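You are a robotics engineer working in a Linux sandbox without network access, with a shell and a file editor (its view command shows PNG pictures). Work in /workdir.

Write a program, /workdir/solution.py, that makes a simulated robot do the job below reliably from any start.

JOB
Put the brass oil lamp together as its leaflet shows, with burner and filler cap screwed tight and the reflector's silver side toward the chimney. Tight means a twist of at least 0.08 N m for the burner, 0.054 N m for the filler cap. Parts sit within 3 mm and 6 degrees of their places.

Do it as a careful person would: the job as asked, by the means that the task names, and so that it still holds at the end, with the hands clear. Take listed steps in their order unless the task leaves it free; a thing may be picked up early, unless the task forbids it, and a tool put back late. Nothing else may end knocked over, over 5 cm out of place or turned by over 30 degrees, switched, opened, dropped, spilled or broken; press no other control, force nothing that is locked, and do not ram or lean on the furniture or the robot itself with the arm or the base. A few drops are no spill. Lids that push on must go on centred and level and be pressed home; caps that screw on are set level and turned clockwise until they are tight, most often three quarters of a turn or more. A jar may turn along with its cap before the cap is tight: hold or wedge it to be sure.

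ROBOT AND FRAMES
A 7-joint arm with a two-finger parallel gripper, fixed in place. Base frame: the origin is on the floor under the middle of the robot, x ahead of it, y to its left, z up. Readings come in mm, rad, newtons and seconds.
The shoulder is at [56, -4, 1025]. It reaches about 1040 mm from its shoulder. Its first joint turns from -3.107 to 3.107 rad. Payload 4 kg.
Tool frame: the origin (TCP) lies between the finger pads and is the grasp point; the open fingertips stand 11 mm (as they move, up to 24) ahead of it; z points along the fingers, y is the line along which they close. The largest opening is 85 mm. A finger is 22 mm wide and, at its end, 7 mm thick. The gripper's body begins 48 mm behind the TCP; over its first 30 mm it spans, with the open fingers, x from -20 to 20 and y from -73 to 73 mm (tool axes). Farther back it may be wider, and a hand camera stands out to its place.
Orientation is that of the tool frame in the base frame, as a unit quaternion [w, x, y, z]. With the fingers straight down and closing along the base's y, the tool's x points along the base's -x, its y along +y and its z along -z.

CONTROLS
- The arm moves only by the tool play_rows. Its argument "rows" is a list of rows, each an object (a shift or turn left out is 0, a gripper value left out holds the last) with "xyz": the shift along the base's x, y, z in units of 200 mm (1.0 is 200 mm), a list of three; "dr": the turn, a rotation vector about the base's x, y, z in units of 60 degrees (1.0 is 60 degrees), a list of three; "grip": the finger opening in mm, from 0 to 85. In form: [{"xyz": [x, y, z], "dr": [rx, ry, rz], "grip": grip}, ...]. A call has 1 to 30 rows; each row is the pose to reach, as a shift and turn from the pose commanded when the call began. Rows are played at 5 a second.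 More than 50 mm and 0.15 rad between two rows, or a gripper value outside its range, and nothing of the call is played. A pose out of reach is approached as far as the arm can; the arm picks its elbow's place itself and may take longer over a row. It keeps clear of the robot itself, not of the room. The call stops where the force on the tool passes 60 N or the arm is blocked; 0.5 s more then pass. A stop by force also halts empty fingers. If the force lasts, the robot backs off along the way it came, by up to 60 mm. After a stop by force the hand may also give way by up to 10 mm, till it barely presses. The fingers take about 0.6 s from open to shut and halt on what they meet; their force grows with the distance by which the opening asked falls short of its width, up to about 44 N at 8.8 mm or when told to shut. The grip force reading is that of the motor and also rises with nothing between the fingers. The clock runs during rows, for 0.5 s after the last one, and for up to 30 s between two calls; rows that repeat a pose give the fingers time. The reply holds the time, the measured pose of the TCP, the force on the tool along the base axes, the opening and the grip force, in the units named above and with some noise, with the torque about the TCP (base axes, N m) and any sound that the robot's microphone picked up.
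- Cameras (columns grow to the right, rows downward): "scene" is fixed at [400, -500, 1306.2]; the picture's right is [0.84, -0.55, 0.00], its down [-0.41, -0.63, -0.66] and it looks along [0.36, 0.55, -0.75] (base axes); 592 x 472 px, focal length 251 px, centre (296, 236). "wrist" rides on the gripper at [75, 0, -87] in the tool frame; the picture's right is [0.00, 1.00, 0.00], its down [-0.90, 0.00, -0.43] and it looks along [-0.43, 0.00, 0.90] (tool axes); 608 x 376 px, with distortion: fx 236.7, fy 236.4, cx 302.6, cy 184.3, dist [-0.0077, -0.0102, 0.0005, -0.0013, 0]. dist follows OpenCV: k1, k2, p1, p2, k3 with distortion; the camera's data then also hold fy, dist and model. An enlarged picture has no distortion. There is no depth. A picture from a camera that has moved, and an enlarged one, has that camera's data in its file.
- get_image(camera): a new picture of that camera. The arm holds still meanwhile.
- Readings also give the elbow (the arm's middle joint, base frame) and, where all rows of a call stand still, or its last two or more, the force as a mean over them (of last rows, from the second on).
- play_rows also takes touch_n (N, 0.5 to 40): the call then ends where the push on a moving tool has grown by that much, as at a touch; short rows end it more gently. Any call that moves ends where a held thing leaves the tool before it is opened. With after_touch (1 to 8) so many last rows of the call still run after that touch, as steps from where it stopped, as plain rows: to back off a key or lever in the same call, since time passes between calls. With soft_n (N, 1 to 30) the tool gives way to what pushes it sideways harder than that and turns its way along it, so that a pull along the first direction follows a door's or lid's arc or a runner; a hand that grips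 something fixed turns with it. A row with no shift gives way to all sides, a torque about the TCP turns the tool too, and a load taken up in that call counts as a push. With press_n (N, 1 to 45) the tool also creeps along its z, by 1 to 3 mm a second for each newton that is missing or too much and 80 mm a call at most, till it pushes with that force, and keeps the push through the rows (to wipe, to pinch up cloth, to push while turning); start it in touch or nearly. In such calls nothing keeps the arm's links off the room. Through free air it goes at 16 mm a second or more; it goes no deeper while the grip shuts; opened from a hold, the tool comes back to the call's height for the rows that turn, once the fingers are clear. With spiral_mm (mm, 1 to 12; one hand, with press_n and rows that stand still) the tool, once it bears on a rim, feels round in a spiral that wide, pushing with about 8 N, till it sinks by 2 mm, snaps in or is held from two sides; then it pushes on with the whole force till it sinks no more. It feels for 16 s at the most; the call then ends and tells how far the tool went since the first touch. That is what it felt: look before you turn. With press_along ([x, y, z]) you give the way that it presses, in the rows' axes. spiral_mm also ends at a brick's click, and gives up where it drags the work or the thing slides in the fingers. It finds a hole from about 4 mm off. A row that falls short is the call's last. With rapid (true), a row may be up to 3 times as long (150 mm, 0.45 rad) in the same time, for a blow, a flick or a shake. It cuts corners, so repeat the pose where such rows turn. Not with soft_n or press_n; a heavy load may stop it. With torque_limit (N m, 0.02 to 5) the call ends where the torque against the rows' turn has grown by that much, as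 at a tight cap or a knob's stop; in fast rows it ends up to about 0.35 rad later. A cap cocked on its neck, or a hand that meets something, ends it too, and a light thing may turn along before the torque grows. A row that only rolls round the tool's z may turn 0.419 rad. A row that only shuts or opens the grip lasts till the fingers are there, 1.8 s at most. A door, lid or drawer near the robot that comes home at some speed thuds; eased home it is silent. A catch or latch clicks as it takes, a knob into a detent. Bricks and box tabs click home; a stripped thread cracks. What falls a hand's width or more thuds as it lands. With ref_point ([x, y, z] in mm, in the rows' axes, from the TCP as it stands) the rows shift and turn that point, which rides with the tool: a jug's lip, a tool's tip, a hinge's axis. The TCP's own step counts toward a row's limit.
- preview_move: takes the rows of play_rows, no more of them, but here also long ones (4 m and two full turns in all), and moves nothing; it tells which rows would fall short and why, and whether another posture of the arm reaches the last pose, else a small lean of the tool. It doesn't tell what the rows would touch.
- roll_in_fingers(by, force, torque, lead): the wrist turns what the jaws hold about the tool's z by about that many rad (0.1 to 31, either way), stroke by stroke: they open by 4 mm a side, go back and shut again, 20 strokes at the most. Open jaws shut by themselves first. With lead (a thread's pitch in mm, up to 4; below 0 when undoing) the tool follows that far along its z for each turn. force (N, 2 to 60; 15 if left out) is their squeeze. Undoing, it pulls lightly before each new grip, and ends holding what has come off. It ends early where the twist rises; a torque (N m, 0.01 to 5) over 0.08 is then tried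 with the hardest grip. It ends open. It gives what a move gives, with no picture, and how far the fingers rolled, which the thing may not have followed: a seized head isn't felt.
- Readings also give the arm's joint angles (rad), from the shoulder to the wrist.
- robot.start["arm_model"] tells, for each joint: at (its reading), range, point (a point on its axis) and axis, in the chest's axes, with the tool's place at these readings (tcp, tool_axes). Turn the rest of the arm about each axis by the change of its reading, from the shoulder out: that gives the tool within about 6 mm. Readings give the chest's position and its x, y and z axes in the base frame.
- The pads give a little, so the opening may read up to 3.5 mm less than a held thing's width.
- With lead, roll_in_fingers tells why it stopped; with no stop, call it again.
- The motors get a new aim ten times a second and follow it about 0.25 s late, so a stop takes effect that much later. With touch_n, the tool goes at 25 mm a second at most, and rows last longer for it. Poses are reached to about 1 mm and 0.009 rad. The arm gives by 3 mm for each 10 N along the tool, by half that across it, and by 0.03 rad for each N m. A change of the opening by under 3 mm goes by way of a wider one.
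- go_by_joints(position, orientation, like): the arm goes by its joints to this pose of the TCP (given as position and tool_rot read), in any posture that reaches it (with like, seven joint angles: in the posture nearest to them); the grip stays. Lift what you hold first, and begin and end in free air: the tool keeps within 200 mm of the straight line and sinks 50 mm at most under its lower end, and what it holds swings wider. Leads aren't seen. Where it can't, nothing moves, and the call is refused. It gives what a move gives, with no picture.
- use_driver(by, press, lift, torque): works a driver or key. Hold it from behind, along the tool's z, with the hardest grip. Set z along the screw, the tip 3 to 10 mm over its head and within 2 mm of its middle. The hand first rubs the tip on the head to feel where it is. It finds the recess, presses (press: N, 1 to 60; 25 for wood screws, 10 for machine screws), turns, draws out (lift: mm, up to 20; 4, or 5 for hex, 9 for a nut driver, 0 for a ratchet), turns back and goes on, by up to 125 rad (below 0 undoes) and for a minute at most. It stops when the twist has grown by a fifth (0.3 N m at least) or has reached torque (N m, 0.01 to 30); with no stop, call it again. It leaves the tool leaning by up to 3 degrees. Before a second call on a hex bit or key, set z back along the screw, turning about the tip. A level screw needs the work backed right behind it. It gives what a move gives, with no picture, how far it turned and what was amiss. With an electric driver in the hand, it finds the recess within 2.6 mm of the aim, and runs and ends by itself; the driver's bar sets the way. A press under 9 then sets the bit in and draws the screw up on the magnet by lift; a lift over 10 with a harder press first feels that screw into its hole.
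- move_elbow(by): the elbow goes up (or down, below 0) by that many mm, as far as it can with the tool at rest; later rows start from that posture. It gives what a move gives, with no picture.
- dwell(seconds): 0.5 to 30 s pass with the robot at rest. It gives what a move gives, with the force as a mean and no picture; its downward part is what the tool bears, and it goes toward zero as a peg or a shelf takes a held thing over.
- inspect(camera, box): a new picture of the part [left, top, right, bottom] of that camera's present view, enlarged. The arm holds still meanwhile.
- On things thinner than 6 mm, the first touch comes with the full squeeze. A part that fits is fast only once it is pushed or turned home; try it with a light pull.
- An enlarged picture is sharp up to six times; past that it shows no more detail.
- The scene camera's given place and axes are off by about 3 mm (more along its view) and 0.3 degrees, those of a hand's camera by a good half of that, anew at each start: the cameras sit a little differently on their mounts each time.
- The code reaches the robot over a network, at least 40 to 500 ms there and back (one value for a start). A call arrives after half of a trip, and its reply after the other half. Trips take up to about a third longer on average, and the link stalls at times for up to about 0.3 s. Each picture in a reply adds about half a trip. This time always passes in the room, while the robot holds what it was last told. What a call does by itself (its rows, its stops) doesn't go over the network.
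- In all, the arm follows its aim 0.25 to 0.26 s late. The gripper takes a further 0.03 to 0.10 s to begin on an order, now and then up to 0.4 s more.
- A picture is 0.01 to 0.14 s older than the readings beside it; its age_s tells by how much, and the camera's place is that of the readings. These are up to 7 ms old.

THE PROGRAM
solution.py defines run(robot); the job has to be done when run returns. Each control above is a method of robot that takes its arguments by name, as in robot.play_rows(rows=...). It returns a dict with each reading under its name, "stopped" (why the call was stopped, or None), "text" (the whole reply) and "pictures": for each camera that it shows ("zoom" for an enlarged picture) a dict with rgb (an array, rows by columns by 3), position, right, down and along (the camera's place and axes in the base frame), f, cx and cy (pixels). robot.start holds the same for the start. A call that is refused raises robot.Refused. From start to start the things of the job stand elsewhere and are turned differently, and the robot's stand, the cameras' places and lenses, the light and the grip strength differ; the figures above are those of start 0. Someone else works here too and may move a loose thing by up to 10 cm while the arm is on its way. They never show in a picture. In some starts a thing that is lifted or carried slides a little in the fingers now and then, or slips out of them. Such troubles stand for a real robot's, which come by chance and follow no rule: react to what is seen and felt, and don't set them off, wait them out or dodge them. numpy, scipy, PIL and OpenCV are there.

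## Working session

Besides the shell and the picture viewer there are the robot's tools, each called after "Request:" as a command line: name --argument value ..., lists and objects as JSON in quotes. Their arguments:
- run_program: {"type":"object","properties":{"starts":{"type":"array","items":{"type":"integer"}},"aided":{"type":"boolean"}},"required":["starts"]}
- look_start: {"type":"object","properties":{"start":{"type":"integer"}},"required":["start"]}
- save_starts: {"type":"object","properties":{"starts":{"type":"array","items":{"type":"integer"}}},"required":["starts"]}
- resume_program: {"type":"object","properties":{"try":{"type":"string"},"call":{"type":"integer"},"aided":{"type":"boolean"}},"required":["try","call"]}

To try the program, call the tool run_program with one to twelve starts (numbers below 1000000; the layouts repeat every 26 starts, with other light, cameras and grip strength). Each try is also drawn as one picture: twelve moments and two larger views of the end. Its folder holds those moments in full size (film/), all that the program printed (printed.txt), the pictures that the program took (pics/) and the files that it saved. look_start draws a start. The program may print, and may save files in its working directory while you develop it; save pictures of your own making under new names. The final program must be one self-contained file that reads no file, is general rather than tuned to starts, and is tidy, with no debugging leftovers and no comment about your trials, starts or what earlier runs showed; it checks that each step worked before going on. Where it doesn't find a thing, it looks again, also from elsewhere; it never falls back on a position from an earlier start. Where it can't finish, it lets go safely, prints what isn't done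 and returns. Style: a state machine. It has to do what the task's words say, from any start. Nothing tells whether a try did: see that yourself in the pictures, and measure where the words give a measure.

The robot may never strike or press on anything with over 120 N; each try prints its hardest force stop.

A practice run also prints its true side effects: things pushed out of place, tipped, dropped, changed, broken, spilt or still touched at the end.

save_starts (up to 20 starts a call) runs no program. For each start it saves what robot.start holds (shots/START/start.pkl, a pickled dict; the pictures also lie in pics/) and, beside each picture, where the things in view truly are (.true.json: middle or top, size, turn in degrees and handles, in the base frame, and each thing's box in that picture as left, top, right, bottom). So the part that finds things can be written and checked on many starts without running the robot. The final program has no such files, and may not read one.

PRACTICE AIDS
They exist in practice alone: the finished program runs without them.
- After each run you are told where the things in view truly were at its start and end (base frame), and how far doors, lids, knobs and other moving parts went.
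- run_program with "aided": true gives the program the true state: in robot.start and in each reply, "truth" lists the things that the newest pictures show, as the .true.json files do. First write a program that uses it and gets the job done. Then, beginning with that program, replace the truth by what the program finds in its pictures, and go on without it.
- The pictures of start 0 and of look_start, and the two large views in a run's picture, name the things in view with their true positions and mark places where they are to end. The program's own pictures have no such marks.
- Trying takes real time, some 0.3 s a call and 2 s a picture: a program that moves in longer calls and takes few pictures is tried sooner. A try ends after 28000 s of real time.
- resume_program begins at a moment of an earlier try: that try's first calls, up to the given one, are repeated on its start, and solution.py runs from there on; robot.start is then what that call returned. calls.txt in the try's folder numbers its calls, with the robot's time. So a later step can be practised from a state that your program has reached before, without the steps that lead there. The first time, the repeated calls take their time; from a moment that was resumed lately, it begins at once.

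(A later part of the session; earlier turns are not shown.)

```bash
cd /workdir && cat src/p2_plan.py src/p3_arm.py
```

```text
# ----------------------------------------------------------------------------- keeping clear

def skin(frame, half, spacing):
    """Points on the surface of a solid."""
    def span(h):
        return np.linspace(-h, h, int(np.ceil(2 * h / spacing)) + 1)

    if len(half) == 3:
        grid = np.stack(np.meshgrid(*map(span, half)), -1).reshape(-1, 3)
        return apply(frame, grid[(np.abs(grid) > half - 1e-6).any(1)])
    points = []
    for radius in np.arange(half[0], 0, -spacing):
        angles = np.linspace(0, 2 * np.pi, max(6, int(2 * np.pi * radius / spacing)), endpoint=False)
        for z in span(half[1]) if radius == half[0] else (-half[1], half[1]):
            points += [(radius * np.cos(a), radius * np.sin(a), z) for a in angles]
    return apply(frame, points)


def distance_to(frame, half, points):
    """Distance from points to a solid, below zero inside it."""
    local = (points - frame[:3, 3]) @ frame[:3, :3]
    if len(half) == 2:
        local = np.stack([np.hypot(local[..., 0], local[..., 1]), local[..., 2]], -1)
    beyond = np.abs(local) - half
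    return np.sqrt((np.maximum(beyond, 0) ** 2).sum(-1)) + np.minimum(beyond.max(-1), 0)


def span_box(x0, x1, y0, y1, z0, z1):
    low, high = np.array([x0, y0, z0], float), np.array([x1, y1, z1], float)
    return pose((low + high) / 2), np.abs(high - low) / 2


def link_box(start, end, width, thickness):
    """A finger link between two (y, z) points of the tool frame."""
    step = np.subtract(end, start)
    middle = np.add(start, end) / 2
    turn = rot(x=np.arctan2(step[1], step[0]))
    return pose([0, *middle], turn), np.array([width, np.hypot(*step) + thickness, thickness]) / 2


def finger_solids(opening):
    tip, inner = tips_ahead(opening), opening / 2
    knuckle = np.interp(opening, [0, 25, 55, 85], [57, 61, 64, 63]), -np.interp(opening, [0, 25, 55, 85], [63, 69, 78, 87])
    solids = []
    for side in (-1, 1):
        solids += [span_box(-11, 11, side * inner, side * (inner + 7), tip - 38, tip),
                   span_box(-8, 8, side * (inner + 7), side * (inner + 13), tip - 44, tip - 6),
                   link_box((side * (inner + 7), tip - 44), (side * (inner + 26), tip - 51), 30, 13),
                   link_box((side * (inner + 26), tip - 51), (side * knuckle[0], knuckle[1]), 28, 13),
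                   link_box((side * (inner + 7), tip - 44), (side * 13, -78), 39, 13)]
    return solids


HAND_BODY = [span_box(-16, 16, -26, 26, -66, -48), span_box(-16, 16, -42, 42, -103, -66),
             drum(38, -150, -103), drum(47, -260, -150), span_box(-56, -33, -15, 15, -121, -82),
             span_box(60, 96, -15, 15, -118, -82), span_box(35, 70, -6, 6, -128, -104),
             span_box(35, 80, -48, 48, -172, -134)]
BODY_POINTS = np.vstack([skin(*solid, 16) for solid in HAND_BODY])
PART_POINTS = {name: np.vstack([skin(*solid, 10) for solid in solids]) for name, solids in SOLIDS.items()}


def hand_points(*openings):
    return np.vstack([BODY_POINTS] + [skin(*solid, 12) for gap in openings for solid in finger_solids(gap)])


class Reach:
    """What the arm can reach with its elbow up."""

    def __init__(self, start):
        model = start["arm_model"]
        joints = np.array(model["point"]) + start["chest position"]
        self.shoulder = np.array([*joints[0, :2], joints[1, 2]])
        self.upper = np.linalg.norm(joints[3] - joints[1])
        self.fore = np.linalg.norm(joints[5] - joints[3])
        self.hand = np.linalg.norm(np.add(model["tcp"], start["chest position"]) - joints[5])

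    def bearing(self, place):
        return np.arctan2(place[1] - self.shoulder[1], place[0] - self.shoulder[0])

    def joints(self, tool):
        wrist = tool[:3, 3] - self.hand * tool[:3, 2] - self.shoulder
        cosine = (wrist @ wrist - self.upper ** 2 - self.fore ** 2) / (2 * self.upper * self.fore)
        elbow = np.arccos(np.clip(cosine, -1, 1))
        swing = np.arctan2(wrist[1], wrist[0])
        lift = (np.arctan2(np.hypot(*wrist[:2]), wrist[2])
                - np.arctan2(self.fore * np.sin(elbow), self.upper + self.fore * np.cos(elbow)))
        rest = (rot(z=swing) @ rot(y=lift + elbow)).T @ tool[:3, :3] @ np.diag([-1.0, -1.0, 1.0])
        return np.array([swing, lift, 0.0, elbow, -np.arctan2(rest[1, 2], rest[0, 2]),
                         np.arccos(np.clip(rest[2, 2], -1, 1)), -np.arctan2(rest[2, 1], -rest[2, 0])])

    def allows(self, tool, spare=0.0):
        q = self.joints(tool)
        return (q[1] > 0.1 + spare / 2 and 0.3 + spare < q[3] < 2.4 and abs(q[4]) < 2.0
                and 0.15 < q[5] < 1.95 - spare / 2 and abs(q[6]) < 2.85)


class World:
    """The table and the things on it, as last seen."""

    def __init__(self):
        self.table = 740.0
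        self.map = None
        self.poses = {}
        self.on_lamp = {}

    def put(self, name, frame):
        self.poses[name] = frame
        if name == "base":
            self.poses.update({part: frame @ own for part, own in self.on_lamp.items()})

    def seat(self, name):
        return self.poses["base"] @ pose(SEAT[name])

    def lamp(self):
        return ("base", *self.on_lamp)

    def solids(self, without=()):
        return [(frame @ own, half) for name, frame in self.poses.items()
                if name not in without for own, half in SOLIDS[name]]

    def clearance(self, tools, points, without=(), table=False, clutter=False):
        """Least distance from points that ride with the tool to anything else, 60 at most."""
        least, solids = 60.0, self.solids(without)
        for tool in tools:
            cloud = apply(tool, points)
            low, high = cloud.min(0), cloud.max(0)
            if table:
                least = min(least, low[2] - self.table)
            if clutter and self.map:
                least = min(least, self.map.distance(cloud - self.table * UP))
            for frame, half in solids:
                centre, size = frame[:3, 3], np.linalg.norm(half)
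                if np.linalg.norm(np.clip(centre, low, high) - centre) < size + least:
                    least = min(least, distance_to(frame, half, cloud).min())
            if least < -5:
                break
        return least


# ----------------------------------------------------------------------------- the arm

CAMERA_IN_TOOL = np.array([75.0, 0.0, -87.0])


class Arm:
    """Moves the tool and keeps the newest readings."""

    def __init__(self, robot, world):
        self.robot, self.world = robot, world
        self.reach = Reach(robot.start)
        self.opening = 85.0
        self.held = None
        self.in_hand = None
        self.note(robot.start)

    def note(self, reply):
        self.reply = reply
        w, x, y, z = reply["tool_rot"]
        self.tool = pose(reply["position"], Rotation.from_quat([x, y, z, w]).as_matrix())
        self.gap = reply["finger_gap"]
        if self.held:
            self.world.put(self.held, self.tool @ self.in_hand)
        return reply

    @property
    def place(self):
        return self.tool[:3, 3].copy()

    @property
    def roll(self):
        return self.coordinates(self.tool, near=self.reply["joint angles"][6])[3]

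    def play(self, steps, **options):
        """Plays (shift, turn) steps; returns why the call was stopped, if it was."""
        rows = [{"xyz": (np.asarray(shift) / 200).tolist(), "dr": (np.asarray(turn) / (60 * DEG)).tolist(),
                 "grip": float(self.opening)} for shift, turn in steps]
        reply = self.note(self.robot.play_rows(rows=rows, **options))
        if self.held and (self.gap < GRIP[self.held].width - 4.5 or "left the" in (reply["stopped"] or "")):
            name, self.held = self.held, None
            raise Setback(f"the {name} slipped out of the fingers")
        if "out of reach" in reply["text"]:
            return "out of reach"
        return reply["stopped"]

    def shift(self, shift, turn=(0, 0, 0), step=25.0, turn_step=0.1, rest=1, **options):
        """A straight move from the commanded pose."""
        shift, turn = np.array(shift, float), np.array(turn, float)
        count = int(max(1, np.ceil(np.linalg.norm(shift) / step), np.ceil(np.linalg.norm(turn) / turn_step)))
        for first in range(0, count, 28):
            rows = min(28, count - first)
            steps = [(shift * k / count, turn * k / count) for k in range(1, rows + 1)]
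            stop = self.play(steps + steps[-1:] * (rest if first + rows == count else 0), **options)
            if stop:
                return stop
        return None

    def follow(self, tools):
        """Passes through closely spaced poses in free air."""
        for first in range(0, len(tools), 22):
            steps = [(tool[:3, 3] - self.place, turn_of(tool[:3, :3] @ self.tool[:3, :3].T))
                     for tool in tools[first:first + 22]]
            stop = self.play(steps + steps[-1:])
            if stop:
                raise Setback(f"the way was not free ({stop[:60]})")

    def go_straight(self, goal, **options):
        return self.shift(goal[:3, 3] - self.place, turn_of(goal[:3, :3] @ self.tool[:3, :3].T), **options)

    def feel_to(self, goal):
        """A slow straight move that must not touch anything."""
        stop = self.go_straight(goal, step=4, touch_n=5)
        if stop:
            raise Setback(f"the way was not free ({stop[:60]})")

    def settle(self, goal, point=(0, 0, 0), within=0.45, tries=5):
        """Corrects small errors until a point of the tool is level with where the goal has it."""
        for _ in range(tries):
            error = apply(goal, point) - apply(self.tool, point)
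            turn = turn_of(goal[:3, :3] @ self.tool[:3, :3].T)
            if np.hypot(*error[:2]) < within and abs(error[2]) < 1.2 and np.linalg.norm(turn) < 0.012:
                return
            if np.linalg.norm(self.reply["contact_force"]) > 8:
                raise Setback("the hand bears on something")
            self.shift(error - np.cross(turn, self.tool[:3, :3] @ point), turn)

    def unwind(self, goal):
        """Goes by the joints to a pose high over the table, ending with the elbow up."""
        x, y, z, w = Rotation.from_matrix(goal[:3, :3]).as_quat()
        self.note(self.robot.go_by_joints(position=goal[:3, 3].tolist(), orientation=[w, x, y, z],
                                          like=self.reach.joints(goal).tolist()))

    def set_opening(self, opening):
        self.opening = opening
        self.play([((0, 0, 0), (0, 0, 0))] * 2)

    def grasp(self, name):
        self.set_opening(0.0)
        if abs(self.gap - GRIP[name].width) > 4:
            raise Setback(f"the fingers shut to {self.gap:.0f} mm on the {name}")

    def let_go(self, opening):
        self.held = None
        self.set_opening(max(opening, self.gap + 6) if self.opening == 0 else opening)

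    # Free moves are straight in place, lean and roll, the heading counted from the arm's bearing.

    def coordinates(self, tool, near=0.0):
        roll = heading_of(tool) - self.reach.bearing(tool[:3, 3])
        return np.array([*tool[:3, 3], near + wrap(roll - near), lean_of(tool)])

    def tool_at(self, coordinates):
        return hand_pose(coordinates[:3], coordinates[3] + self.reach.bearing(coordinates), coordinates[4])

    def leg(self, start, end, step=30.0, eased=True):
        change = end - start
        count = int(np.ceil(max(np.linalg.norm(change[:3]) / step,
                                (abs(change[3]) + abs(change[4]) + np.linalg.norm(change[:2]) / 500) / 0.13, 1)))
        marks = np.arange(1, count + 1, dtype=float)
        if eased and count > 1:
            marks = np.r_[0.25, np.linspace(0.8, count - 0.8, count), count - 0.25, count]
        return [self.tool_at(start + change * mark / count) for mark in marks]

    def points(self):
        cloud = hand_points(self.gap if self.held else self.opening)
        return np.vstack([cloud, apply(self.in_hand, PART_POINTS[self.held])]) if self.held else cloud

    def drawn_in(self, coordinates):
        """The same pose, moved toward the shoulder as far as is needed to reach it."""
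        for pull in range(0, 200, 10):
            nearer = coordinates - np.r_[pull * toward(self.reach.bearing(coordinates)), 0, 0]
            if self.reach.allows(self.tool_at(nearer), 0.03 if pull else 0):
                return nearer
        return coordinates

    def within_reach(self, tool):
        return self.tool_at(self.drawn_in(self.coordinates(tool)))

    def routes(self, start, end, lowest):
        """Ways that rise, cross and sink, the low and short ones first."""
        across = np.cross(UP, end[:3] - start[:3])
        across = np.r_[across / max(np.linalg.norm(across), 1e-6), 0, 0]
        options = itertools.product((0, 15, 35, 60, 90, 125, 165, 210, 260), (0, -60, 60, -120, 120))
        for rise, aside in sorted(options, key=lambda option: option[0] + 0.4 * abs(option[1])):
            height = max(min(start[2], self.world.table + 260), end[2], lowest) + rise
            first, last = (np.r_[c[:2], height, c[3:]] for c in (start, end))
            vias = [first, (first + last) / 2 + aside * across, last] if aside else [first, last]
            yield [start] + [self.drawn_in(via) for via in vias] + [end]

    def detours(self, start, end, lowest):
        """Ways through two scattered poses, for where no plain route is free."""
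        chance = np.random.default_rng(0)
        for spread in np.linspace(0.2, 1.3, 300):
            height = max(end[2], lowest) + spread * chance.uniform(0, 220)
            vias = [np.r_[c[:2], height, c[3:]] + spread * chance.integers(2) * chance.normal(0, [60, 60, 30, 0.4, 0.2])
                    for c in (start, end)]
            yield [start] + [self.drawn_in(via) for via in vias] + [end]

    def travel(self, goal, margin=22.0):
        """Goes to a pose round or over the things on the table; an empty hand passes over them all."""
        start, end = self.coordinates(self.tool, near=self.roll), self.coordinates(goal)
        far = np.linalg.norm((end - start)[:2]) > 70
        lowest = self.world.table + 215 if far and not self.held else 0
        cloud, without = self.points(), (self.held,)

        def room(tools):
            return self.world.clearance(tools, cloud, without, table=True, clutter=True)

        at_start, at_end = room([self.tool]), room([goal])
        for wanted, ways in itertools.product((margin, margin / 3), (self.routes, self.detours)):
            for route in ways(start, end, lowest):
                needs = [min(wanted, at_start - 1.5)] + [wanted] * (len(route) - 3) + [min(wanted, at_end - 1.5)]
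                legs = [(a, b, need) for a, b, need in zip(route, route[1:], needs) if np.abs(b - a) @ [1, 1, 1, 99, 99] > 1]
                if all(self.reach.allows(tool, -0.1) or abs(a[3]) > 2.6 for a, b, _ in legs for tool in self.leg(a, b, 40, False)) and all(
                        room(self.leg(a, b, 14, False)) >= need for a, b, need in legs[::-1]):
                    for a, b, _ in legs:
                        self.follow(self.leg(a, b, 24 if self.held else 36))
                    return
        raise Setback("there is no clear way")
```

```bash
cd /workdir && cat src/p4_sight.py src/p5_find.py
```

```text
# ----------------------------------------------------------------------------- shapes as a camera sees them

def unit(vectors):
    return vectors / np.maximum(np.linalg.norm(vectors, axis=-1, keepdims=True), 1e-9)


def marks(length, spacing):
    """Evenly spread fractions of a line."""
    count = max(1, int(round(length / spacing)))
    return (np.arange(count) + 0.5) / count


class Lathe:
    """A turned shape: its outer (radius, height) from the foot up, and the circles that show as rims."""

    def __init__(self, profile, rims=(), frame=np.eye(4), clear=False):
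        self.profile, self.rims, self.frame, self.clear = np.array(profile, float), list(rims), frame, clear

    def edges(self, eye, spacing):
        """Points on the rims and on the outline seen from `eye`, with the edge's direction there."""
        steps = np.diff(np.vstack([[0, self.profile[0, 1]], self.profile, [0, self.profile[-1, 1]]]), axis=0)
        facing = unit(np.c_[steps[:, 1], -steps[:, 0]])
        away, bearing = np.hypot(*eye[:2]), np.arctan2(eye[1], eye[0])
        points, tangents = [], []
        corners = [tuple(corner) for corner in self.profile]
        for k, (radius, z) in enumerate(corners + [rim for rim in self.rims if rim not in corners]):
            angles = 2 * np.pi * marks(2 * np.pi * radius, spacing)
            if (radius, z) not in self.rims:
                below, above = facing[k:k + 2] @ [away * np.cos(angles - bearing) - radius, 0 * angles + eye[2] - z]
                angles = angles[below * above < 0]
            points.append(np.c_[radius * np.cos(angles), radius * np.sin(angles), 0 * angles + z])
            tangents.append(np.c_[-np.sin(angles), np.cos(angles), 0 * angles])
        for (radius, z), step, (outward, upward) in zip(self.profile, steps[1:-1], facing[1:-1]):
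            cosine = (radius * outward - upward * (eye[2] - z)) / max(outward * away, 1e-9)
            for angle in bearing + np.arccos(cosine) * np.array([-1, 1]) if abs(cosine) < 1 else ():
                line = step[0] * toward(angle) + step[1] * UP
                along = marks(np.linalg.norm(np.cross(line, unit(eye - z * UP))), spacing)[:, None]
                points.append(radius * toward(angle) + z * UP + along * line)
                tangents.append(line + 0 * along)
        return np.vstack(points), np.vstack(tangents)

    def contains(self, points):
        radius = np.interp(points[..., 2], self.profile[:, 1], self.profile[:, 0], left=0, right=0)
        inside = (np.hypot(points[..., 0], points[..., 1]) < radius - 0.3) & (points[..., 2] < self.profile[-1, 1] - 0.2)
        return inside & (not self.clear)


class Slab:
    """A box, or with no height a rectangle drawn on a face."""

    def __init__(self, frame, half):
        self.frame, self.half = frame, half

    def edges(self, eye, spacing):
        points, tangents = [], []
        for axis in np.flatnonzero(self.half):
            line = np.eye(3)[axis]
            along = (2 * marks(2 * self.half[axis], spacing)[:, None] - 1) * (self.half[axis] - 0.4)
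            for signs in {tuple(np.insert(pair, axis, 0) * (self.half > 0)) for pair in itertools.product((-1, 1), (-1, 1))}:
                if not self.half[2] or (signs * eye > self.half).any():
                    points.append(signs * self.half + along * line)
                    tangents.append(line + 0 * along)
        return np.vstack(points), np.vstack(tangents)

    def contains(self, points):
        return (np.abs(points) < self.half - 0.3).all(-1)


def ring(radius, height, at=(0, 0, 0)):
    return Lathe([(radius, height)], [(radius, height)], pose(at))


SHAPES = {
    "base": [Lathe([(57, 0), (57, 5.4), (51.6, 11), (59.7, 17.3), (59.7, 44.1), (59.15, 46), (54, 50), (45, 53.5),
                    (30, 56), (16.1, 57.5), (16.1, 65.5)], [(12.25, 65.5)]),
             ring(6.1, 64.4, FILLER), Slab(*brick(21.4, 11.8, 54, 74, SOCKET)), Slab(*brick(13.2, 3.8, 74, 74, SOCKET))],
    "cap": [Lathe([(12.25, 0), (12.25, 12.4), (10.9, 15.1)], [(10.9, 15.1)])],
    "burner": [Lathe([(12, 0), (12, 9), (16, 9.01), (16, 12), (20, 17), (20, 22), (27, 26.7), (27, 44)],
                     [(27, 44), (25.5, 44), (9.05, 45), (6.85, 45)])],
    "wick": [Lathe([(4.6, 0), (5.55, 1), (5.55, 30.2), (5.3, 30.21), (5.3, 46), (4.5, 47.1)], [(5.4, 30.2), (4.5, 47.1)])],
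    "dome": [Lathe([(18.55, 0), (18.55, 21.1), (16.95, 27), (13.25, 32), (9.4, 34)], [(7.75, 33.3), (9.4, 34)])],
    "chimney": [Lathe([(22.7, 0), (22.7, 16), (26.4, 28), (28.2, 40), (28, 52), (25.3, 66), (21.8, 82), (18.9, 98),
                       (18.15, 125), (17.95, 165.4)], [(22.7, 0), (17.95, 165.4)], clear=True)],
    "reflector": [Lathe([(6, 1.4), (20, 2.4), (32, 4.8), (42, 6.6), (42, 7.75)], [(42, 6.6), (42, 7.75)],
                        pose([0, 0, 75.4], rot(x=np.pi / 2))),
                  Slab(*brick(16.7, 2.65, 17, 76.3)), Slab(*brick(12, 2.65, 0, 17))],
    "block": [Slab(*brick(80, 180, 0, 22))],
}


def shapes_at(name, frame):
    shapes = [copy.copy(shape) for shape in SHAPES[name]]
    for shape in shapes:
        shape.frame = frame @ shape.frame
    return shapes


def outline(shapes, frame, eye, spacing):
    """The visible edge points of a thing, each with the direction across both the edge and the line of sight."""
    points, tangents = [], []
    for shape in shapes:
        own = frame @ shape.frame
        found, along = shape.edges(apply(inv(own), eye), spacing)
        points.append(apply(own, found))
        tangents.append(along @ own[:3, :3].T)
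    points, tangents = np.vstack(points), np.vstack(tangents)
    sight = unit(eye - points)
    rays = points[:, None] + sight[:, None] * np.geomspace(1, 120, 40)[:, None]
    hidden = np.any([shape.contains(apply(inv(frame @ shape.frame), rays)).any(1) for shape in shapes], 0)
    return points[~hidden], unit(np.cross(tangents, sight))[~hidden]


def screened(points, eye, solids):
    """Which points lie behind one of the solids."""
    hidden, sight = np.zeros(len(points), bool), unit(eye - points)
    for frame, half in solids:
        size = np.linalg.norm(half)
        nearest = ((frame[:3, 3] - points) * sight).sum(1)
        near = np.flatnonzero(~hidden & (np.linalg.norm(points + nearest[:, None] * sight - frame[:3, 3], axis=1) < size))
        if len(near):
            lengths = np.maximum(nearest[near, None] + np.linspace(-size, size, 30), 2)
            hidden[near] = (distance_to(frame, half, points[near, None] + lengths[..., None] * sight[near, None]) < 0).any(1)
    return hidden


# ----------------------------------------------------------------------------- pictures

FAINT_EDGE = 0.008


class Picture:
    """An undistorted picture from the hand's camera, with the solids that were in the way."""

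    def __init__(self, data, tool, mount, screens=()):
        self.tool, self.mount, self.screens = tool, mount, list(screens)
        self.f, self.centre = float(data["f"]), np.array([data["cx"], data["cy"]], float)
        raw = np.asarray(data["rgb"], np.float32)
        self.size = np.array(raw.shape[1::-1])
        self.rgb, self.tone = (cv2.GaussianBlur(layers, (0, 0), 0.8) for layers in (raw, np.log(raw + 20)))
        self.fields = {}

    @property
    def camera(self):
        return self.tool @ self.mount

    @property
    def eye(self):
        return self.camera[:3, 3]

    def past(self, solids):
        """The same picture, with more solids in the way."""
        other = copy.copy(self)
        other.screens = self.screens + list(solids)
        return other

    def project(self, points):
        """Pixels (whole numbers at their middles) and depths."""
        local = apply(inv(self.camera), points)
        depth = np.maximum(local[..., 2], 1e-3)
        return self.f * local[..., :2] / depth[..., None] + self.centre - 0.5, depth

    def shows(self, pixels, border=2):
        return ((pixels > border) & (pixels < self.size - 1 - border)).all(-1)

    def colours(self, points):
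        pixels, _ = self.project(points)
        seen = self.shows(pixels)
        columns, rows = np.round(pixels[seen]).astype(int).T
        return self.rgb[rows, columns], seen

    def edges_of(self, shapes, frame, spacing):
        points, normals = outline(shapes, frame, self.eye, spacing)
        free = ~screened(points, self.eye, self.screens)
        return points[free], normals[free]

    def field(self, blur):
        """Edge directions as doubled angles: length 1 on a clean edge, near 0 on grain or plain ground."""
        octave = int(np.clip(np.round(2 * np.log2(blur)), 0, 8))
        if octave not in self.fields:
            blur = 2 ** (octave / 2)
            tone = cv2.GaussianBlur(self.tone, (0, 0), 0.6 * blur)
            slope = (cv2.Sobel(tone, -1, 1, 0) + 1j * cv2.Sobel(tone, -1, 0, 1)) * blur / 8
            doubled = (slope ** 2).sum(-1) / ((np.abs(slope) ** 2).sum(-1) + FAINT_EDGE ** 2)
            self.fields[octave] = doubled.astype(np.complex64)
        return self.fields[octave]

    def edge_offsets(self, pixels, across, reach):
        """Distance in pixels to the best edge across each point, and that edge's strength."""
        steps = np.arange(-np.ceil(reach) - 1, np.ceil(reach) + 1.1, 0.5)
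        along = across[:, ::-1] * [1, -1]
        strip = 0
        for aside in (-2, 0, 2):
            grid = ((pixels + aside * along)[:, None] + steps[:, None] * across[:, None]).astype(np.float32)
            strip = strip + cv2.remap(self.tone, grid[..., 0], grid[..., 1], cv2.INTER_CUBIC, borderMode=cv2.BORDER_REPLICATE) / 3
        slope, steps = np.linalg.norm(strip[:, 2:] - strip[:, :-2], axis=-1), steps[1:-1]
        before, middle, after = slope[:, :-2], slope[:, 1:-1], slope[:, 2:]
        merit = np.where((middle >= before) & (middle > after), middle, 0) * np.exp(-(steps[1:-1] / reach) ** 2)
        best = np.arange(len(pixels)), merit.argmax(1)
        bend = np.minimum(before[best] - 2 * middle[best] + after[best], -1e-9)
        offsets = steps[1:-1][best[1]] + np.clip(0.25 * (before[best] - after[best]) / bend, -0.5, 0.5)
        return offsets, np.where(merit[best] > 0, middle[best], 0)


def agreement(shapes, frame, shifts, pictures, tolerance, spacing):
    """How well the pictures show a thing's edges (0 to 1) at each shift of its pose."""
    total, count, most = np.zeros(len(shifts)), np.zeros(len(shifts)), 1
    for picture in pictures:
        middle, depth = picture.project(frame[:3, 3])
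        if not picture.shows(middle, -picture.f * (np.abs(shifts).max() + 90) / depth) or depth < 30:
            continue
        points, normals = picture.edges_of(shapes, frame, spacing)
        turn = picture.camera[:3, :3].astype(np.float32)
        local, moves = (points - picture.eye).astype(np.float32) @ turn, shifts.astype(np.float32) @ turn
        scale = picture.f / np.maximum(local[:, 2] + moves[:, 2:], 1)
        columns, rows = ((local[:, k] + moves[:, k:k + 1]) * scale + np.float32(picture.centre[k]) for k in (0, 1))
        seen = (columns > 2) & (columns < picture.size[0] - 2) & (rows > 2) & (rows < picture.size[1] - 2)
        index = np.where(seen, rows.astype(np.int32) * picture.size[0] + columns.astype(np.int32), 0)
        across = normals @ turn
        wanted = np.exp(-2j * np.arctan2(across[:, 1], across[:, 0])).astype(np.complex64)
        total += ((picture.field(tolerance * picture.f / depth).take(index) * seen) @ wanted).real
        count += seen.sum(1)
        most = max(most, len(points))
    return total / (np.maximum(count, 0.7 * most) + 0.15 * most)


def residuals(shapes, frame, picture, reach, spacing):
    """Edge points with their normals, pixels per mm, offsets (pixels) and weights."""
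    points, normals = picture.edges_of(shapes, frame, spacing)
    pixels, depth = picture.project(points)
    seen = picture.shows(pixels, 4)
    if seen.sum() < 5:
        return None
    points, normals, pixels, depth = points[seen], normals[seen], pixels[seen], depth[seen]
    across = (normals @ picture.camera[:3, :3])[:, :2]
    gain = picture.f / depth / np.linalg.norm(across, axis=1)
    window = max(2.0, reach * np.median(gain))
    offsets, strength = picture.edge_offsets(pixels, unit(across), window)
    weights = strength ** 2 / (strength ** 2 + (2 * FAINT_EDGE) ** 2) / (1 + (offsets / (0.3 * window)) ** 2) ** 2
    return points, normals, gain, offsets, weights


def turned(frame, turn, about=(0, 0, 0)):
    """A pose turned by a rotation vector about one of its own points."""
    pivot = apply(frame, about)
    return pose(pivot, rot(*turn)) @ shifted(frame, -pivot)


def moved(frame, twist, axes=np.eye(3), about=(0, 0, 0)):
    """A pose after a small shift and turn, both given in `axes`."""
    return shifted(turned(frame, axes @ twist[3:], about), axes @ twist[:3])


def fit(shapes, frame, pictures, slack, axes=np.eye(3), spacing=1.5, reach=2.5, about=(0, 0, 0), mount_slack=(0,) * 6):
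    """Draws a pose onto the edges in the pictures, as far as the slack of each shift and turn allows.

    With some mount_slack, the place of the camera on its mount is corrected along with it.
    """
    slack, gone = np.r_[slack, mount_slack], np.zeros(12)
    for window in reach * np.array([1, 1, 0.7, 0.5, 0.35, 0.25, 0.25]):
        matrix, vector = np.eye(12), -gone
        for picture in pictures:
            found = residuals(shapes, frame, picture, window, spacing)
            if found:
                points, normals, gain, offsets, weights = found
                turn = picture.camera[:3, :3]
                rows = np.c_[normals @ axes, np.cross(points - apply(frame, about), normals) @ axes,
                             -normals @ turn, -np.cross(points - picture.eye, normals) @ turn] * gain[:, None] * slack
                matrix += rows.T @ (rows * weights[:, None])
                vector += rows.T @ (weights * offsets)
        step = np.linalg.solve(matrix, vector)
        gone += step
        frame = moved(frame, (step * slack)[:6], axes, about)
        if any(mount_slack):
            pictures[0].mount[:] = pictures[0].mount @ moved(np.eye(4), (step * slack)[6:])
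    return frame


# ----------------------------------------------------------------------------- finding things

SPACING = {"base": 4.0, "block": 6.0, "cap": 1.5, "burner": 2.5, "wick": 1.2, "dome": 1.8, "reflector": 3.0, "chimney": 4.0}

# The likeness at which a thing is taken as found, and that at which no other way of resting is tried.
LIKELY = {"base": 0.5, "block": 0.5, "cap": 0.52, "burner": 0.5, "wick": 0.45, "dome": 0.42, "reflector": 0.45, "chimney": 0.4}
SURE = {"base": 0.5, "block": 0.5, "cap": 0.66, "burner": 0.74, "wick": 0.55, "dome": 0.5, "reflector": 0.5, "chimney": 0.47}

# The tilts at which a thing can rest on the table: standing, and on its side.
STANDING = ("base", "block", "cap", "burner", "dome", "chimney")
LYING = {"cap": 90 * DEG, "burner": 60.7 * DEG, "wick": 90 * DEG, "dome": 90 * DEG, "chimney": 95.2 * DEG}


def grid(reach, step, axes=((1, 0, 0), (0, 1, 0))):
    line = np.arange(-round(reach / step), round(reach / step) + 1) * step
    return np.array(list(itertools.product(line, repeat=len(axes)))) @ np.array(axes, float)


def middle_of(name):
    return (PART_POINTS[name].min(0) + PART_POINTS[name].max(0)) / 2


def best_match(shapes, frames, shifts, pictures, tolerance, spacing):
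    scores = np.array([agreement(shapes, frame, shifts, pictures, tolerance, spacing) for frame in frames])
    which, shift = np.unravel_index(scores.argmax(), scores.shape)
    return shifted(frames[which], shifts[shift])


def is_brass(tint):
    return tint[..., 1] - tint[..., 2] > 0.55


def is_dark_wood(tint):
    return (tint[..., 0] - tint[..., 1] > 0.12) & (tint[..., 1] < -0.25) & ~is_brass(tint)


def is_grey(tint):
    return np.ptp(tint, axis=-1) < 0.3


def is_green(tint):
    return (tint[..., 1] - tint[..., 0] > 0.04) & (tint[..., 1] < -0.3)


def is_table(tint):
    return (np.abs(np.diff(tint)) < [0.07, 0.14]).all(-1) & (np.abs(tint[..., 1] + 0.15) < 0.45)


COLOUR = {"base": is_brass, "cap": is_brass, "burner": is_brass, "block": is_dark_wood, "dome": is_grey, "chimney": is_grey}


def tint_of(rgb, ground):
    """Colours as logarithms, relative to the table's."""
    return np.log((rgb + 4) / (ground + 4))


def share(test, points, pictures, ground):
    """The share of the points in view whose colour passes a test."""
    passed = np.concatenate([test(tint_of(picture.colours(points[~screened(points, picture.eye, picture.screens)])[0], ground))
                             for picture in pictures])
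    return passed.mean() if len(passed) else 0.0


def sides_agree(frame, pictures, ground):
    """The share of the reflector's disc that looks green from behind and not green from the front."""
    disc, shares = apply(frame, DISC_MIDDLE + grid(21, 7, [(1, 0, 0), (0, 0, 1)])), []
    for picture in pictures:
        behind = unit(picture.eye - disc.mean(0)) @ frame[:3, 1]
        if abs(behind) > 0.12 and picture.shows(picture.project(disc)[0]).all():
            green = share(is_green, disc, [picture], ground)
            shares.append(green if behind > 0 else 1 - green)
    return np.mean(shares) if shares else 1.0


def likeness(name, shapes, frame, pictures, ground):
    """How well edges and colour bear out a pose, from 0 to 1."""
    score = agreement(shapes, frame, np.zeros((1, 3)), pictures, 0.6, SPACING[name] / 2)[0]
    if name in COLOUR:
        inner = middle_of(name) + 0.7 * (PART_POINTS[name] - middle_of(name))
        score *= min(1.0, share(COLOUR[name], apply(frame, inner), pictures, ground) / 0.6)
    if name == "reflector":
        score *= min(1.0, sides_agree(frame, pictures, ground) / 0.6)
    return score


def refine(name, shapes, frame, pictures, reach, swing=8 * DEG):
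    """The pose of a resting thing, from a guess that is up to `reach` and `swing` off."""
    symmetric = name in ROUND and abs(frame[2, 2]) > 0.98
    yaws = [0] if symmetric else np.linspace(-swing, swing, 2 * int(np.ceil(swing / (3 * DEG))) + 1)
    step = max(1.0, reach / 12)
    frames = [turned(frame, yaw * UP, middle_of(name)) for yaw in yaws]
    frame = best_match(shapes, frames, grid(reach, step), pictures, step, SPACING[name])
    lying = abs(frame[2, 2]) < 0.98
    slack = [2, 2, 0.2 * lying, 0.02 * (name == "reflector"), 0.02 * lying, 0 if symmetric else 0.05]
    return fit(shapes, frame, pictures, slack, rot(z=yaw_of(frame)), SPACING[name] / 2, 1.5 * step)


def resting(name, tilt, yaw, table):
    """The pose of a thing that rests on the table at some tilt."""
    lowest = min(z * np.cos(tilt) - radius * np.sin(tilt) for radius, z in SHAPES[name][0].profile) if tilt else 0
    return pose([0, 0, table - lowest], rot(z=yaw) @ rot(y=tilt))


def of_its_colour(name, points, pictures, ground):
    """Which points have the thing's colour in a fair part of the pictures that show them."""
    passed, shown = np.zeros((2, len(points)))
    for picture, aside in itertools.product(pictures, grid(5, 5) if name in COLOUR else ()):
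        colours, seen = picture.colours(points + aside)
        passed[seen] += COLOUR[name](tint_of(colours, ground))
        shown += seen
    return passed >= 0.35 * shown


def hunt(name, rests, places, pictures, ground):
    """Yields likely poses of a thing, the best first: one of `rests`, moved to one of the places."""
    middles = np.c_[places, np.full(len(places), apply(rests[0], middle_of(name))[2])]
    places = places[of_its_colour(name, middles, pictures, ground)]
    patches, patch_of = np.unique(np.round(places / 100) * 100, axis=0, return_inverse=True)
    scores = np.zeros((len(rests), len(places)))
    rests = [shifted(rest, apply(rest, middle_of(name)) * [-1, -1, 0]) for rest in rests]
    for (k, patch), (j, rest) in itertools.product(enumerate(patches), enumerate(rests)):
        chosen = patch_of.ravel() == k
        shifts = np.pad(places[chosen] - patch, ((0, 0), (0, 1)))
        scores[j, chosen] = agreement(SHAPES[name][:1], shifted(rest, [*patch, 0]), shifts, pictures, 2.0, 1.5 * SPACING[name])
    best = scores.max(0)
    while len(best) and best.max() > 0.15:
        k = best.argmax()
        yield shifted(rests[scores[:, k].argmax()], [*places[k], 0])
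        best[np.linalg.norm(places - places[k], axis=1) < 10] = 0


class TableMap:
    """The table from above: its colour, its outline, and what covers it besides the lamp's parts."""

    LOW, HIGH, CELL = np.array([300.0, -640.0]), np.array([920.0, 380.0]), 3.0
    CLUTTER_HEIGHT = 26.0
    COVERS = {"base": 30, "block": 15, "burner": 5, "cap": 3}

    def __init__(self, pictures, height):
        lines = [np.arange(low, high, self.CELL) for low, high in zip(self.LOW, self.HIGH)]
        self.points = np.stack(np.meshgrid(*lines, [height], indexing="ij"), -1)[:, :, 0]
        layers = [picture.colours(self.points) for picture in pictures]
        samples = np.vstack([colours for colours, _ in layers])[::17]
        trials = samples[::len(samples) // 60]
        like = max((np.abs(tint_of(samples, trial)).max(1) < 0.1 for trial in trials), key=np.sum)
        self.colour = np.median(samples[like], 0)
        votes = np.zeros(self.points.shape[:2])
        for colours, seen in layers:
            votes[seen] += is_table(tint_of(colours, self.colour))
        self.bare = votes > 0.25 * sum(seen for _, seen in layers)
        patches, _ = ndimage.label(ndimage.binary_opening(self.bare, iterations=6))
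        largest = patches == np.bincount(patches[patches > 0], minlength=2).argmax()
        self.top = np.zeros(self.bare.shape, np.uint8)
        corners = cv2.boxPoints(cv2.minAreaRect(np.argwhere(largest)[:, ::-1].astype(np.int32)))
        cv2.fillConvexPoly(self.top, corners.astype(np.int32), 1)
        self.room = np.full(self.bare.shape, 100.0)

    def cells(self, points):
        cells = np.round((points[..., :2] - self.LOW) / self.CELL).astype(int)
        return tuple(np.clip(cells, 0, np.array(self.bare.shape) - 1).T)

    def holds(self, points):
        return self.top[self.cells(points)].mean() > 0.7

    def places(self, name, around=None):
        """Where a thing's middle may be: near a given place, or wherever enough of the table is covered."""
        if around is not None:
            return self.points[(self.top > 0) & (np.linalg.norm((self.points - around)[..., :2], axis=-1) < 135), :2]
        covered = ndimage.distance_transform_edt(~self.bare) * self.CELL
        return self.points[(self.top > 0) & (covered >= self.COVERS.get(name, 0)), :2]

    def mark_clutter(self, solids):
        covered = (self.top > 0) & ~self.bare
        for height, (frame, half) in itertools.product((5, 25), solids):
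            covered[covered] = distance_to(frame, half, self.points[covered] + height * UP) > 9
        covered = ndimage.binary_opening(covered, iterations=4)
        if covered.any():
            self.room = ndimage.distance_transform_edt(~ndimage.binary_dilation(covered)) * self.CELL

    def distance(self, cloud):
        """Least distance to the clutter from points whose heights count from the table."""
        return np.hypot(self.room[self.cells(cloud)], np.maximum(cloud[:, 2] - self.CLUTTER_HEIGHT, 0)).min()
```

```bash
cd /workdir && cat src/p6_eyes.py src/p7_grasp.py
```

```text
class Eyes:
    """Takes pictures with the hand's camera and keeps the world up to date from them."""

    def __init__(self, robot, arm, world):
        self.robot, self.arm, self.world = robot, arm, world
        data = robot.start["pictures"]["wrist"]
        axes = Rotation.from_matrix(np.c_[data["right"], data["down"], data["along"]]).as_matrix()
        self.mount = inv(arm.tool) @ pose(data["position"], axes)
        self.lens = Picture(data, arm.tool, self.mount)

    def snap(self, points, pad=1.2):
        """An enlarged picture of the part of the view that holds these points."""
        self.lens.tool = self.arm.tool
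        whole = self.lens.size / 2
        pixels = np.clip(self.lens.project(points)[0], 0, 2 * whole)
        half = whole * np.clip((np.ptp(pixels, axis=0) / whole).max() * pad / 2, 1 / 6, 1)
        middle = np.clip((pixels.min(0) + pixels.max(0)) / 2, half, 2 * whole - half)
        reply = self.robot.inspect(camera="wrist", box=np.r_[middle - half, middle + half].tolist())
        fingers = [(self.arm.tool @ frame, size) for frame, size in finger_solids(self.arm.gap)]
        return Picture(reply["pictures"]["zoom"], self.arm.tool, self.mount, fingers)

    def snap_at(self, *names, pad=1.2):
        return self.snap(np.vstack([apply(self.world.poses[name], PART_POINTS[name]) for name in names]), pad)

    def snap_around(self, place, depth, width):
        return self.snap(np.array([[place[0] + x, place[1] + y, self.world.table]
                                   for x in (-depth, depth) for y in (-width, width)]), 1.0)

    def shapes(self, name):
        """A thing's shapes; the base comes with what is screwed tight on it."""
        riders = [part for part in THREADED if name == "base" and part in self.world.on_lamp]
        return SHAPES[name] + [shape for part in riders for shape in shapes_at(part, self.world.on_lamp[part])]

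    def views(self, name, pictures):
        """The pictures with every opaque thing but this one marked as being in the way."""
        own = [part for part in THREADED if name == "base" and part in self.world.on_lamp]
        solids = self.world.solids(without=(name, "chimney", *own))
        return [picture.past(solids) for picture in pictures]

    def rate(self, name, frame, pictures):
        return likeness(name, self.shapes(name), frame, self.views(name, pictures), self.world.map.colour)

    def check(self, name, pictures, reach=8.0):
        """Refines a thing's pose if the pictures show it about where it was; tells whether they do."""
        frame = refine(name, self.shapes(name), self.world.poses[name], self.views(name, pictures), reach)
        found = self.rate(name, frame, pictures) > LIKELY[name]
        if found:
            self.world.put(name, frame)
        return found

    def calibrate(self, pictures):
        """Corrects the camera's place on its mount and the table's height from views of the base."""
        frame, views = self.world.poses["base"], self.views("base", pictures)
        for reach in (8.0, 4.0, 1.5):
            frame = fit(SHAPES["base"], frame, views, [3, 3, 9, 0, 0, 0.05], spacing=2.0, reach=reach,
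                        mount_slack=[2, 2, 3, 0.004, 0.004, 0.004])
        rise = frame[2, 3] - self.world.table
        self.world.table += rise
        self.world.poses = {name: shifted(old, rise * UP) for name, old in self.world.poses.items()}
        self.world.put("base", frame)

    def sight_held(self, picture, taken):
        """Measures where the held part is in the fingers, given where it was when taken; returns the change.

        One view tells little of depth, so a slide or a swing must show clearly to be believed.
        """
        name, tool, before = self.arm.held, self.arm.tool, self.world.poses[self.arm.held]
        shapes, views, spacing = SHAPES[name], self.views(name, [picture]), SPACING[name] / 2
        axes, pads = rot(z=heading_of(tool)), apply(tool, [0, 0, tips_ahead(self.arm.gap) - 8])
        still, drops = tool @ taken, np.outer(np.arange(0, 36), -UP)
        swung = [turned(still, pitch * axes[:, 1], apply(inv(still), pads)) for pitch in np.arange(-12, 12.1, 1.5) * DEG]
        rock, swing = 0.03 * (name in ("wick", "reflector")), 0.02 * (name not in ("cap", "dome"))
        best = 0.0
        for doubt, frames, shifts in ((0, [still], drops[:1]), (0.02, [still], drops[3:]), (0.05, swung, drops),
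                                      (0.12, swung[::2], grid(22, 1, axes.T[::2]) - 12 * UP)):
            frame = best_match(shapes, frames, shifts, views, 0.8, spacing)
            slack = [0.3 if doubt else 1, 1, 2 * bool(doubt), rock, swing, 0.03 * (name not in ROUND)]
            frame = fit(shapes, frame, views, slack, axes, spacing, 2.0, apply(inv(frame), pads))
            rating = self.rate(name, frame, [picture]) - doubt
            if rating > best or not doubt:
                best, self.arm.in_hand = rating, inv(tool) @ frame
        self.world.put(name, tool @ self.arm.in_hand)
        return np.linalg.norm((self.world.poses[name] - before)[:3, 3])

    def off_seat(self, name, pictures):
        """The pose, relative to its seat, of a part that the pictures show on or just above it; or None."""
        if not self.check("base", pictures, reach=12.0):
            return None
        base = fit(self.shapes("base"), self.world.poses["base"], self.views("base", pictures), [1, 1, 2, 0, 0, 0.02], spacing=2.0)
        shapes, views, spacing = SHAPES[name], self.views(name, pictures), SPACING[name] / 2
        seat = base @ pose(SEAT[name])
        leans = np.arange(-4, 5, 2) * DEG if name == "reflector" else [0]
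        shifts = np.vstack([grid(3, 1) + height * UP for height in np.arange(-1, RIM[name] + 4)])
        frame = best_match(shapes, [seat @ pose(turn=rot(x=lean)) for lean in leans], shifts, views, 0.8, 2 * spacing)
        rock = 0.03 * (name in ("reflector", "chimney"))
        frame = fit(shapes, frame, views, [1, 1, 2, rock, rock, 0.03 * (name not in ROUND)], spacing=spacing, reach=1.5)
        return inv(seat) @ frame if self.rate(name, frame, pictures) > LIKELY[name] else None

    # Searching

    def free_guesses(self, name, rests, places, pictures):
        """The few best poses on the table top that no other thing takes up."""
        free = (frame for frame in hunt(name, rests, places, pictures, self.world.map.colour)
                if self.world.map.holds(apply(frame, PART_POINTS[name]))
                and self.world.clearance([frame], PART_POINTS[name], (name,)) > -4)
        guesses = list(itertools.islice(free, 3 if name in ("base", "block") else 6))
        if name != "base":
            return guesses
        spins = [pose(turn=rot(z=yaw)) for yaw in np.arange(0, 360, 4) * DEG]
        return [best_match(self.shapes(name), [frame @ spin for spin in spins], grid(2, 1), pictures, 1.5, 3.0) for frame in guesses]

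    def guesses(self, name, places, pictures):
        """Batches of poses that a thing may have, the usual ones first."""
        ways = [np.eye(4), pose(turn=rot(z=np.pi))]
        if name in IN_BLOCK and "block" in self.world.poses:
            yield [self.world.poses["block"] @ way @ pose(IN_BLOCK[name]) @ facing
                   for way in ways for facing in ways[:1 if name in ROUND else 2]]
        if name in STANDING:
            yaws = np.arange(0, 180, 6) * DEG if name == "block" else [0]
            yield self.free_guesses(name, [resting(name, 0, yaw, self.world.table) for yaw in yaws], places, pictures)
        if name in LYING:
            rests = [resting(name, LYING[name], yaw, self.world.table) for yaw in np.arange(0, 360, 12) * DEG]
            yield self.free_guesses(name, rests, places, pictures)

    def find(self, name, pictures, around=None):
        """Looks for a thing anywhere on the table, or around a place; tells whether it was found."""
        if name == "base":
            for part in self.world.on_lamp:
                self.world.poses.pop(part, None)
        views, best, rating = self.views(name, pictures), None, LIKELY[name]
        for batch in self.guesses(name, self.world.map.places(name, around), views):
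            for frame in batch:
                frame = refine(name, self.shapes(name), frame, views, 4)
                score = self.rate(name, frame, pictures)
                if score > rating:
                    best, rating = frame, score
            if rating > SURE[name]:
                break
        if best is not None:
            self.world.put(name, best)
        return best is not None

    def take_stock(self, pictures):
        """Maps the table and finds every thing that isn't on the lamp yet."""
        self.world.map = TableMap(pictures, self.world.table)
        self.world.poses = {}
        for name in ("base", "block", "reflector", "burner", "wick", "chimney", "dome", "cap"):
            if name not in self.world.on_lamp:
                self.find(name, pictures)
        self.world.map.mark_clutter(self.world.solids())


# ----------------------------------------------------------------------------- choosing grasps

Grasp = namedtuple("Grasp", "heading lean")
ALL_ROUND = np.arange(0, 360, 15) * DEG
LEANS = np.array([0, 8, -8, 16, -16, 24, -24, 32, -32, 45, -45]) * DEG
STROKE_END = 2.4


def stands_round(name, frame):
    return name != "reflector" and tilt_of(frame) < 20 * DEG


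def headings_for(name, frame):
    return ALL_ROUND if stands_round(name, frame) else (0.0, np.pi)


def pitch_in(tool, frame):
    """The angle from a part's axis to the fingers, about the line along which they close."""
    axis = frame[:3, 2] @ tool[:3, :3]
    return np.arctan2(axis[0], -axis[2])


def grasp_pose(name, frame, grasp, table):
    """The tool's pose for a grasp; unless the part stands and is round, the heading counts from its own."""
    heading = grasp.heading
    if not stands_round(name, frame):
        heading += yaw_of(frame) if name == "reflector" else np.arctan2(frame[1, 2], frame[0, 2])
    pitch = pitch_in(hand_pose((0, 0, 0), heading, grasp.lean), frame)
    tips = hand_pose(apply(frame, grip_point(name, 5 * abs(np.sin(pitch)))), heading, grasp.lean)
    tool = tips @ pose([np.clip(pitch / (2.5 * DEG), -6, 6), 0, -tips_ahead(GRIP[name].width)])
    return shifted(tool, max(0.0, table + 2 - lowest_tip(tool, GRIP[name].width)) * UP)


def lowest_tip(tool, opening):
    return apply(tool, [(x, 0, tips_ahead(opening)) for x in (-11, 11)])[:, 2].min()


def backed_off(tool, name, frame):
    """The tool drawn back along its fingers until they are above a part."""
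    top = apply(frame, PART_POINTS[name])[:, 2].max()
    return tool @ pose([0, 0, max(0.0, top + 6 - lowest_tip(tool, GRIP[name].loose)) / tool[2, 2]])


def above_rim(tool, name, more=0.0):
    return shifted(tool, (RIM[name] + 6 + more) * UP)


def clamped(name, in_hand):
    """A part's pose in the tool frame once the flat pads have centred and straightened it."""
    axis, side = unit(in_hand[:3, 2] * [1, 0, 1]), np.array([0.0, np.copysign(1, in_hand[1, 1]), 0.0])
    turn = np.c_[np.cross(side, axis), side, axis]
    return pose(apply(in_hand, grip_point(name)) * [1, 0, 1] - turn @ grip_point(name), turn)


class Planner:
    """Chooses among grasps and hand poses by reach, clearance and the camera's view."""

    def __init__(self, arm, world):
        self.arm, self.world, self.reach = arm, world, arm.reach

    def reaches(self, *tools):
        return all(self.reach.allows(tool) for tool in tools)

    def in_view(self, tool, name, without=()):
        points = apply(self.world.poses[name], PART_POINTS[name][::3])
        screens = self.world.solids((name, "chimney", *without))
        return 1 - screened(points, apply(tool, CAMERA_IN_TOOL), screens).mean()

    def roominess(self, tools, cloud, without):
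        """The clearance as a merit of up to 14, or None if it is too small."""
        if self.world.clearance(tools, cloud, without) < 1.5:
            return None
        return min(14.0, self.world.clearance(tools, cloud, without, clutter=True))

    def grasp(self, name):
        """The best way to take a part from where it rests, or None."""
        frame, grip, options = self.world.poses[name], GRIP[name], []
        for grasp in itertools.starmap(Grasp, itertools.product(headings_for(name, frame), LEANS)):
            tool = grasp_pose(name, frame, grasp, self.world.table)
            above, pitch = backed_off(tool, name, frame), abs(pitch_in(tool, frame))
            if pitch < 52 * DEG and self.reaches(tool, above, shifted(tool, 28 * UP)):
                slant = max(pitch, abs(grasp.lean)) / DEG
                cost = 0.3 * slant + 4 * (slant > 5) + 0.7 * abs(self.arm.coordinates(tool)[3])
                options.append((cost, grasp, tool, above))
        cloud, best, merit = hand_points(grip.wide, grip.width), None, -np.inf
        for cost, grasp, tool, above in sorted(options, key=lambda option: option[:2]):
            if 24 - cost < merit:
                break
            room = self.roominess([tool, pose((tool + above)[:3, 3] / 2, tool[:3, :3]), above], cloud, (name,) * (name != "base"))
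            if room is None or apply(tool, BODY_POINTS)[:, 2].min() < self.world.table + 8:
                continue
            score = room + 10 * min(self.in_view(view, name) for view in (tool, shifted(above, 40 * UP))) - cost
            if score > merit and (name in self.world.lamp() or self.spins(name, clamped(name, inv(tool) @ frame))):
                best, merit = grasp, score
        return best

    def seated(self, name, in_hand, spin):
        return self.world.seat(name) @ pose(turn=rot(z=spin)) @ inv(in_hand)

    def spins(self, name, in_hand):
        """The turns about its axis with which the arm can bring a held part to its seat and leave it."""
        goals = {spin: self.seated(name, in_hand, spin) for spin in (ALL_ROUND if name in ROUND else [0.0])}
        return [spin for spin, goal in goals.items()
                if self.reaches(goal, above_rim(goal, name), backed_off(goal, name, self.world.seat(name)))]

    def best_spin(self, name, in_hand):
        cloud, best, merit = hand_points(GRIP[name].loose), None, -np.inf
        below = (name, "base", "burner", "wick", "dome")
        for spin in self.spins(name, in_hand):
            goal = self.seated(name, in_hand, spin)
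            room = self.roominess([goal, above_rim(goal, name)], cloud, below)
            if room is None:
                continue
            if name == "cap":
                room += 3 * min(self.world.clearance([goal], cloud, (name,)), 2.0)
            roll = self.arm.coordinates(goal)[3] - STROKE_END * (name in THREADED and abs(lean_of(goal)) < 2 * DEG)
            score = room + 10 * self.in_view(above_rim(goal, name, 30), "base", below + THREADED) - abs(roll)
            if score > merit:
                best, merit = spin, score
        return best

    def lookout(self, name, goal):
        """A pose above the seat from which the camera sees both the held part and the lamp."""
        back = self.arm.within_reach(shifted(above_rim(goal, name, 30), -22 * toward(heading_of(goal))))
        if self.world.clearance([back], self.arm.points(), (name,)) > 12:
            return back
        for more in (30, 45, 60, 80):
            over = self.arm.within_reach(above_rim(goal, name, more))
            if self.world.clearance([over], self.arm.points(), (name,)) > 5:
                break
        return over

    def stroke_grasp(self, name):
        """An upright grasp of a threaded part on the lamp, with the wrist wound back."""
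        frame, cloud = self.world.poses[name], hand_points(GRIP[name].loose)
        grasps = [Grasp(self.reach.bearing(frame[:3, 3]) + roll, 0.0) for roll in STROKE_END - np.arange(0, 1.5, 0.2)]
        rooms = [self.world.clearance([grasp_pose(name, frame, grasp, self.world.table)], cloud, (name,)) for grasp in grasps]
        return grasps[int(np.argmax(np.minimum(rooms, 3.0)))]

    def vantage(self, name, roll, lean, height):
        """A free pose for looking down at a thing, the fingers pointing at its top from some height."""
        points = apply(self.world.poses[name], PART_POINTS[name])
        top = np.r_[points.mean(0)[:2], points[:, 2].max()]
        for more in range(0, 160, 20):
            tool = hand_pose(top, self.reach.bearing(top) + roll, lean)
            tool = self.arm.within_reach(tool @ pose([0, 0, (height + more) / tool[2, 2]]))
            if self.world.clearance([tool], self.arm.points()) > 20:
                break
        return tool

    def can_fit(self, name, base):
        """Whether the arm can put a part on the lamp with its base at this pose."""
        seat = base @ pose(SEAT[name])
        leans = LEANS[:6] if name in ROUND and name not in THREADED else [0.0]
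        tools = (grasp_pose(name, seat, Grasp(heading, lean), self.world.table)
                 for lean in leans for heading in headings_for(name, seat))
        return any(self.reaches(above_rim(tool, name, 3), backed_off(tool, name, shifted(seat, 2 * UP))) for tool in tools)

    def pull(self, parts):
        """A short free shift of the lamp that brings these parts' seats into reach, or None."""
        base = self.world.poses["base"]
        inward = self.reach.bearing(base[:3, 3]) + np.pi
        for length, aside in itertools.product(range(2, 160, 2), np.array([0, 20, -20, 40, -40, 60, -60]) * DEG):
            if all(self.can_fit(part, shifted(base, length * toward(inward + aside))) for part in parts):
                shift = (length + np.clip(42 - length, 4, 12)) * toward(inward + aside)
                way = [shifted(base, part * shift) for part in (0.5, 1.0)]
                if self.world.clearance(way, PART_POINTS["base"], self.world.lamp(), clutter=True) > 2:
                    return shift
        return None
```

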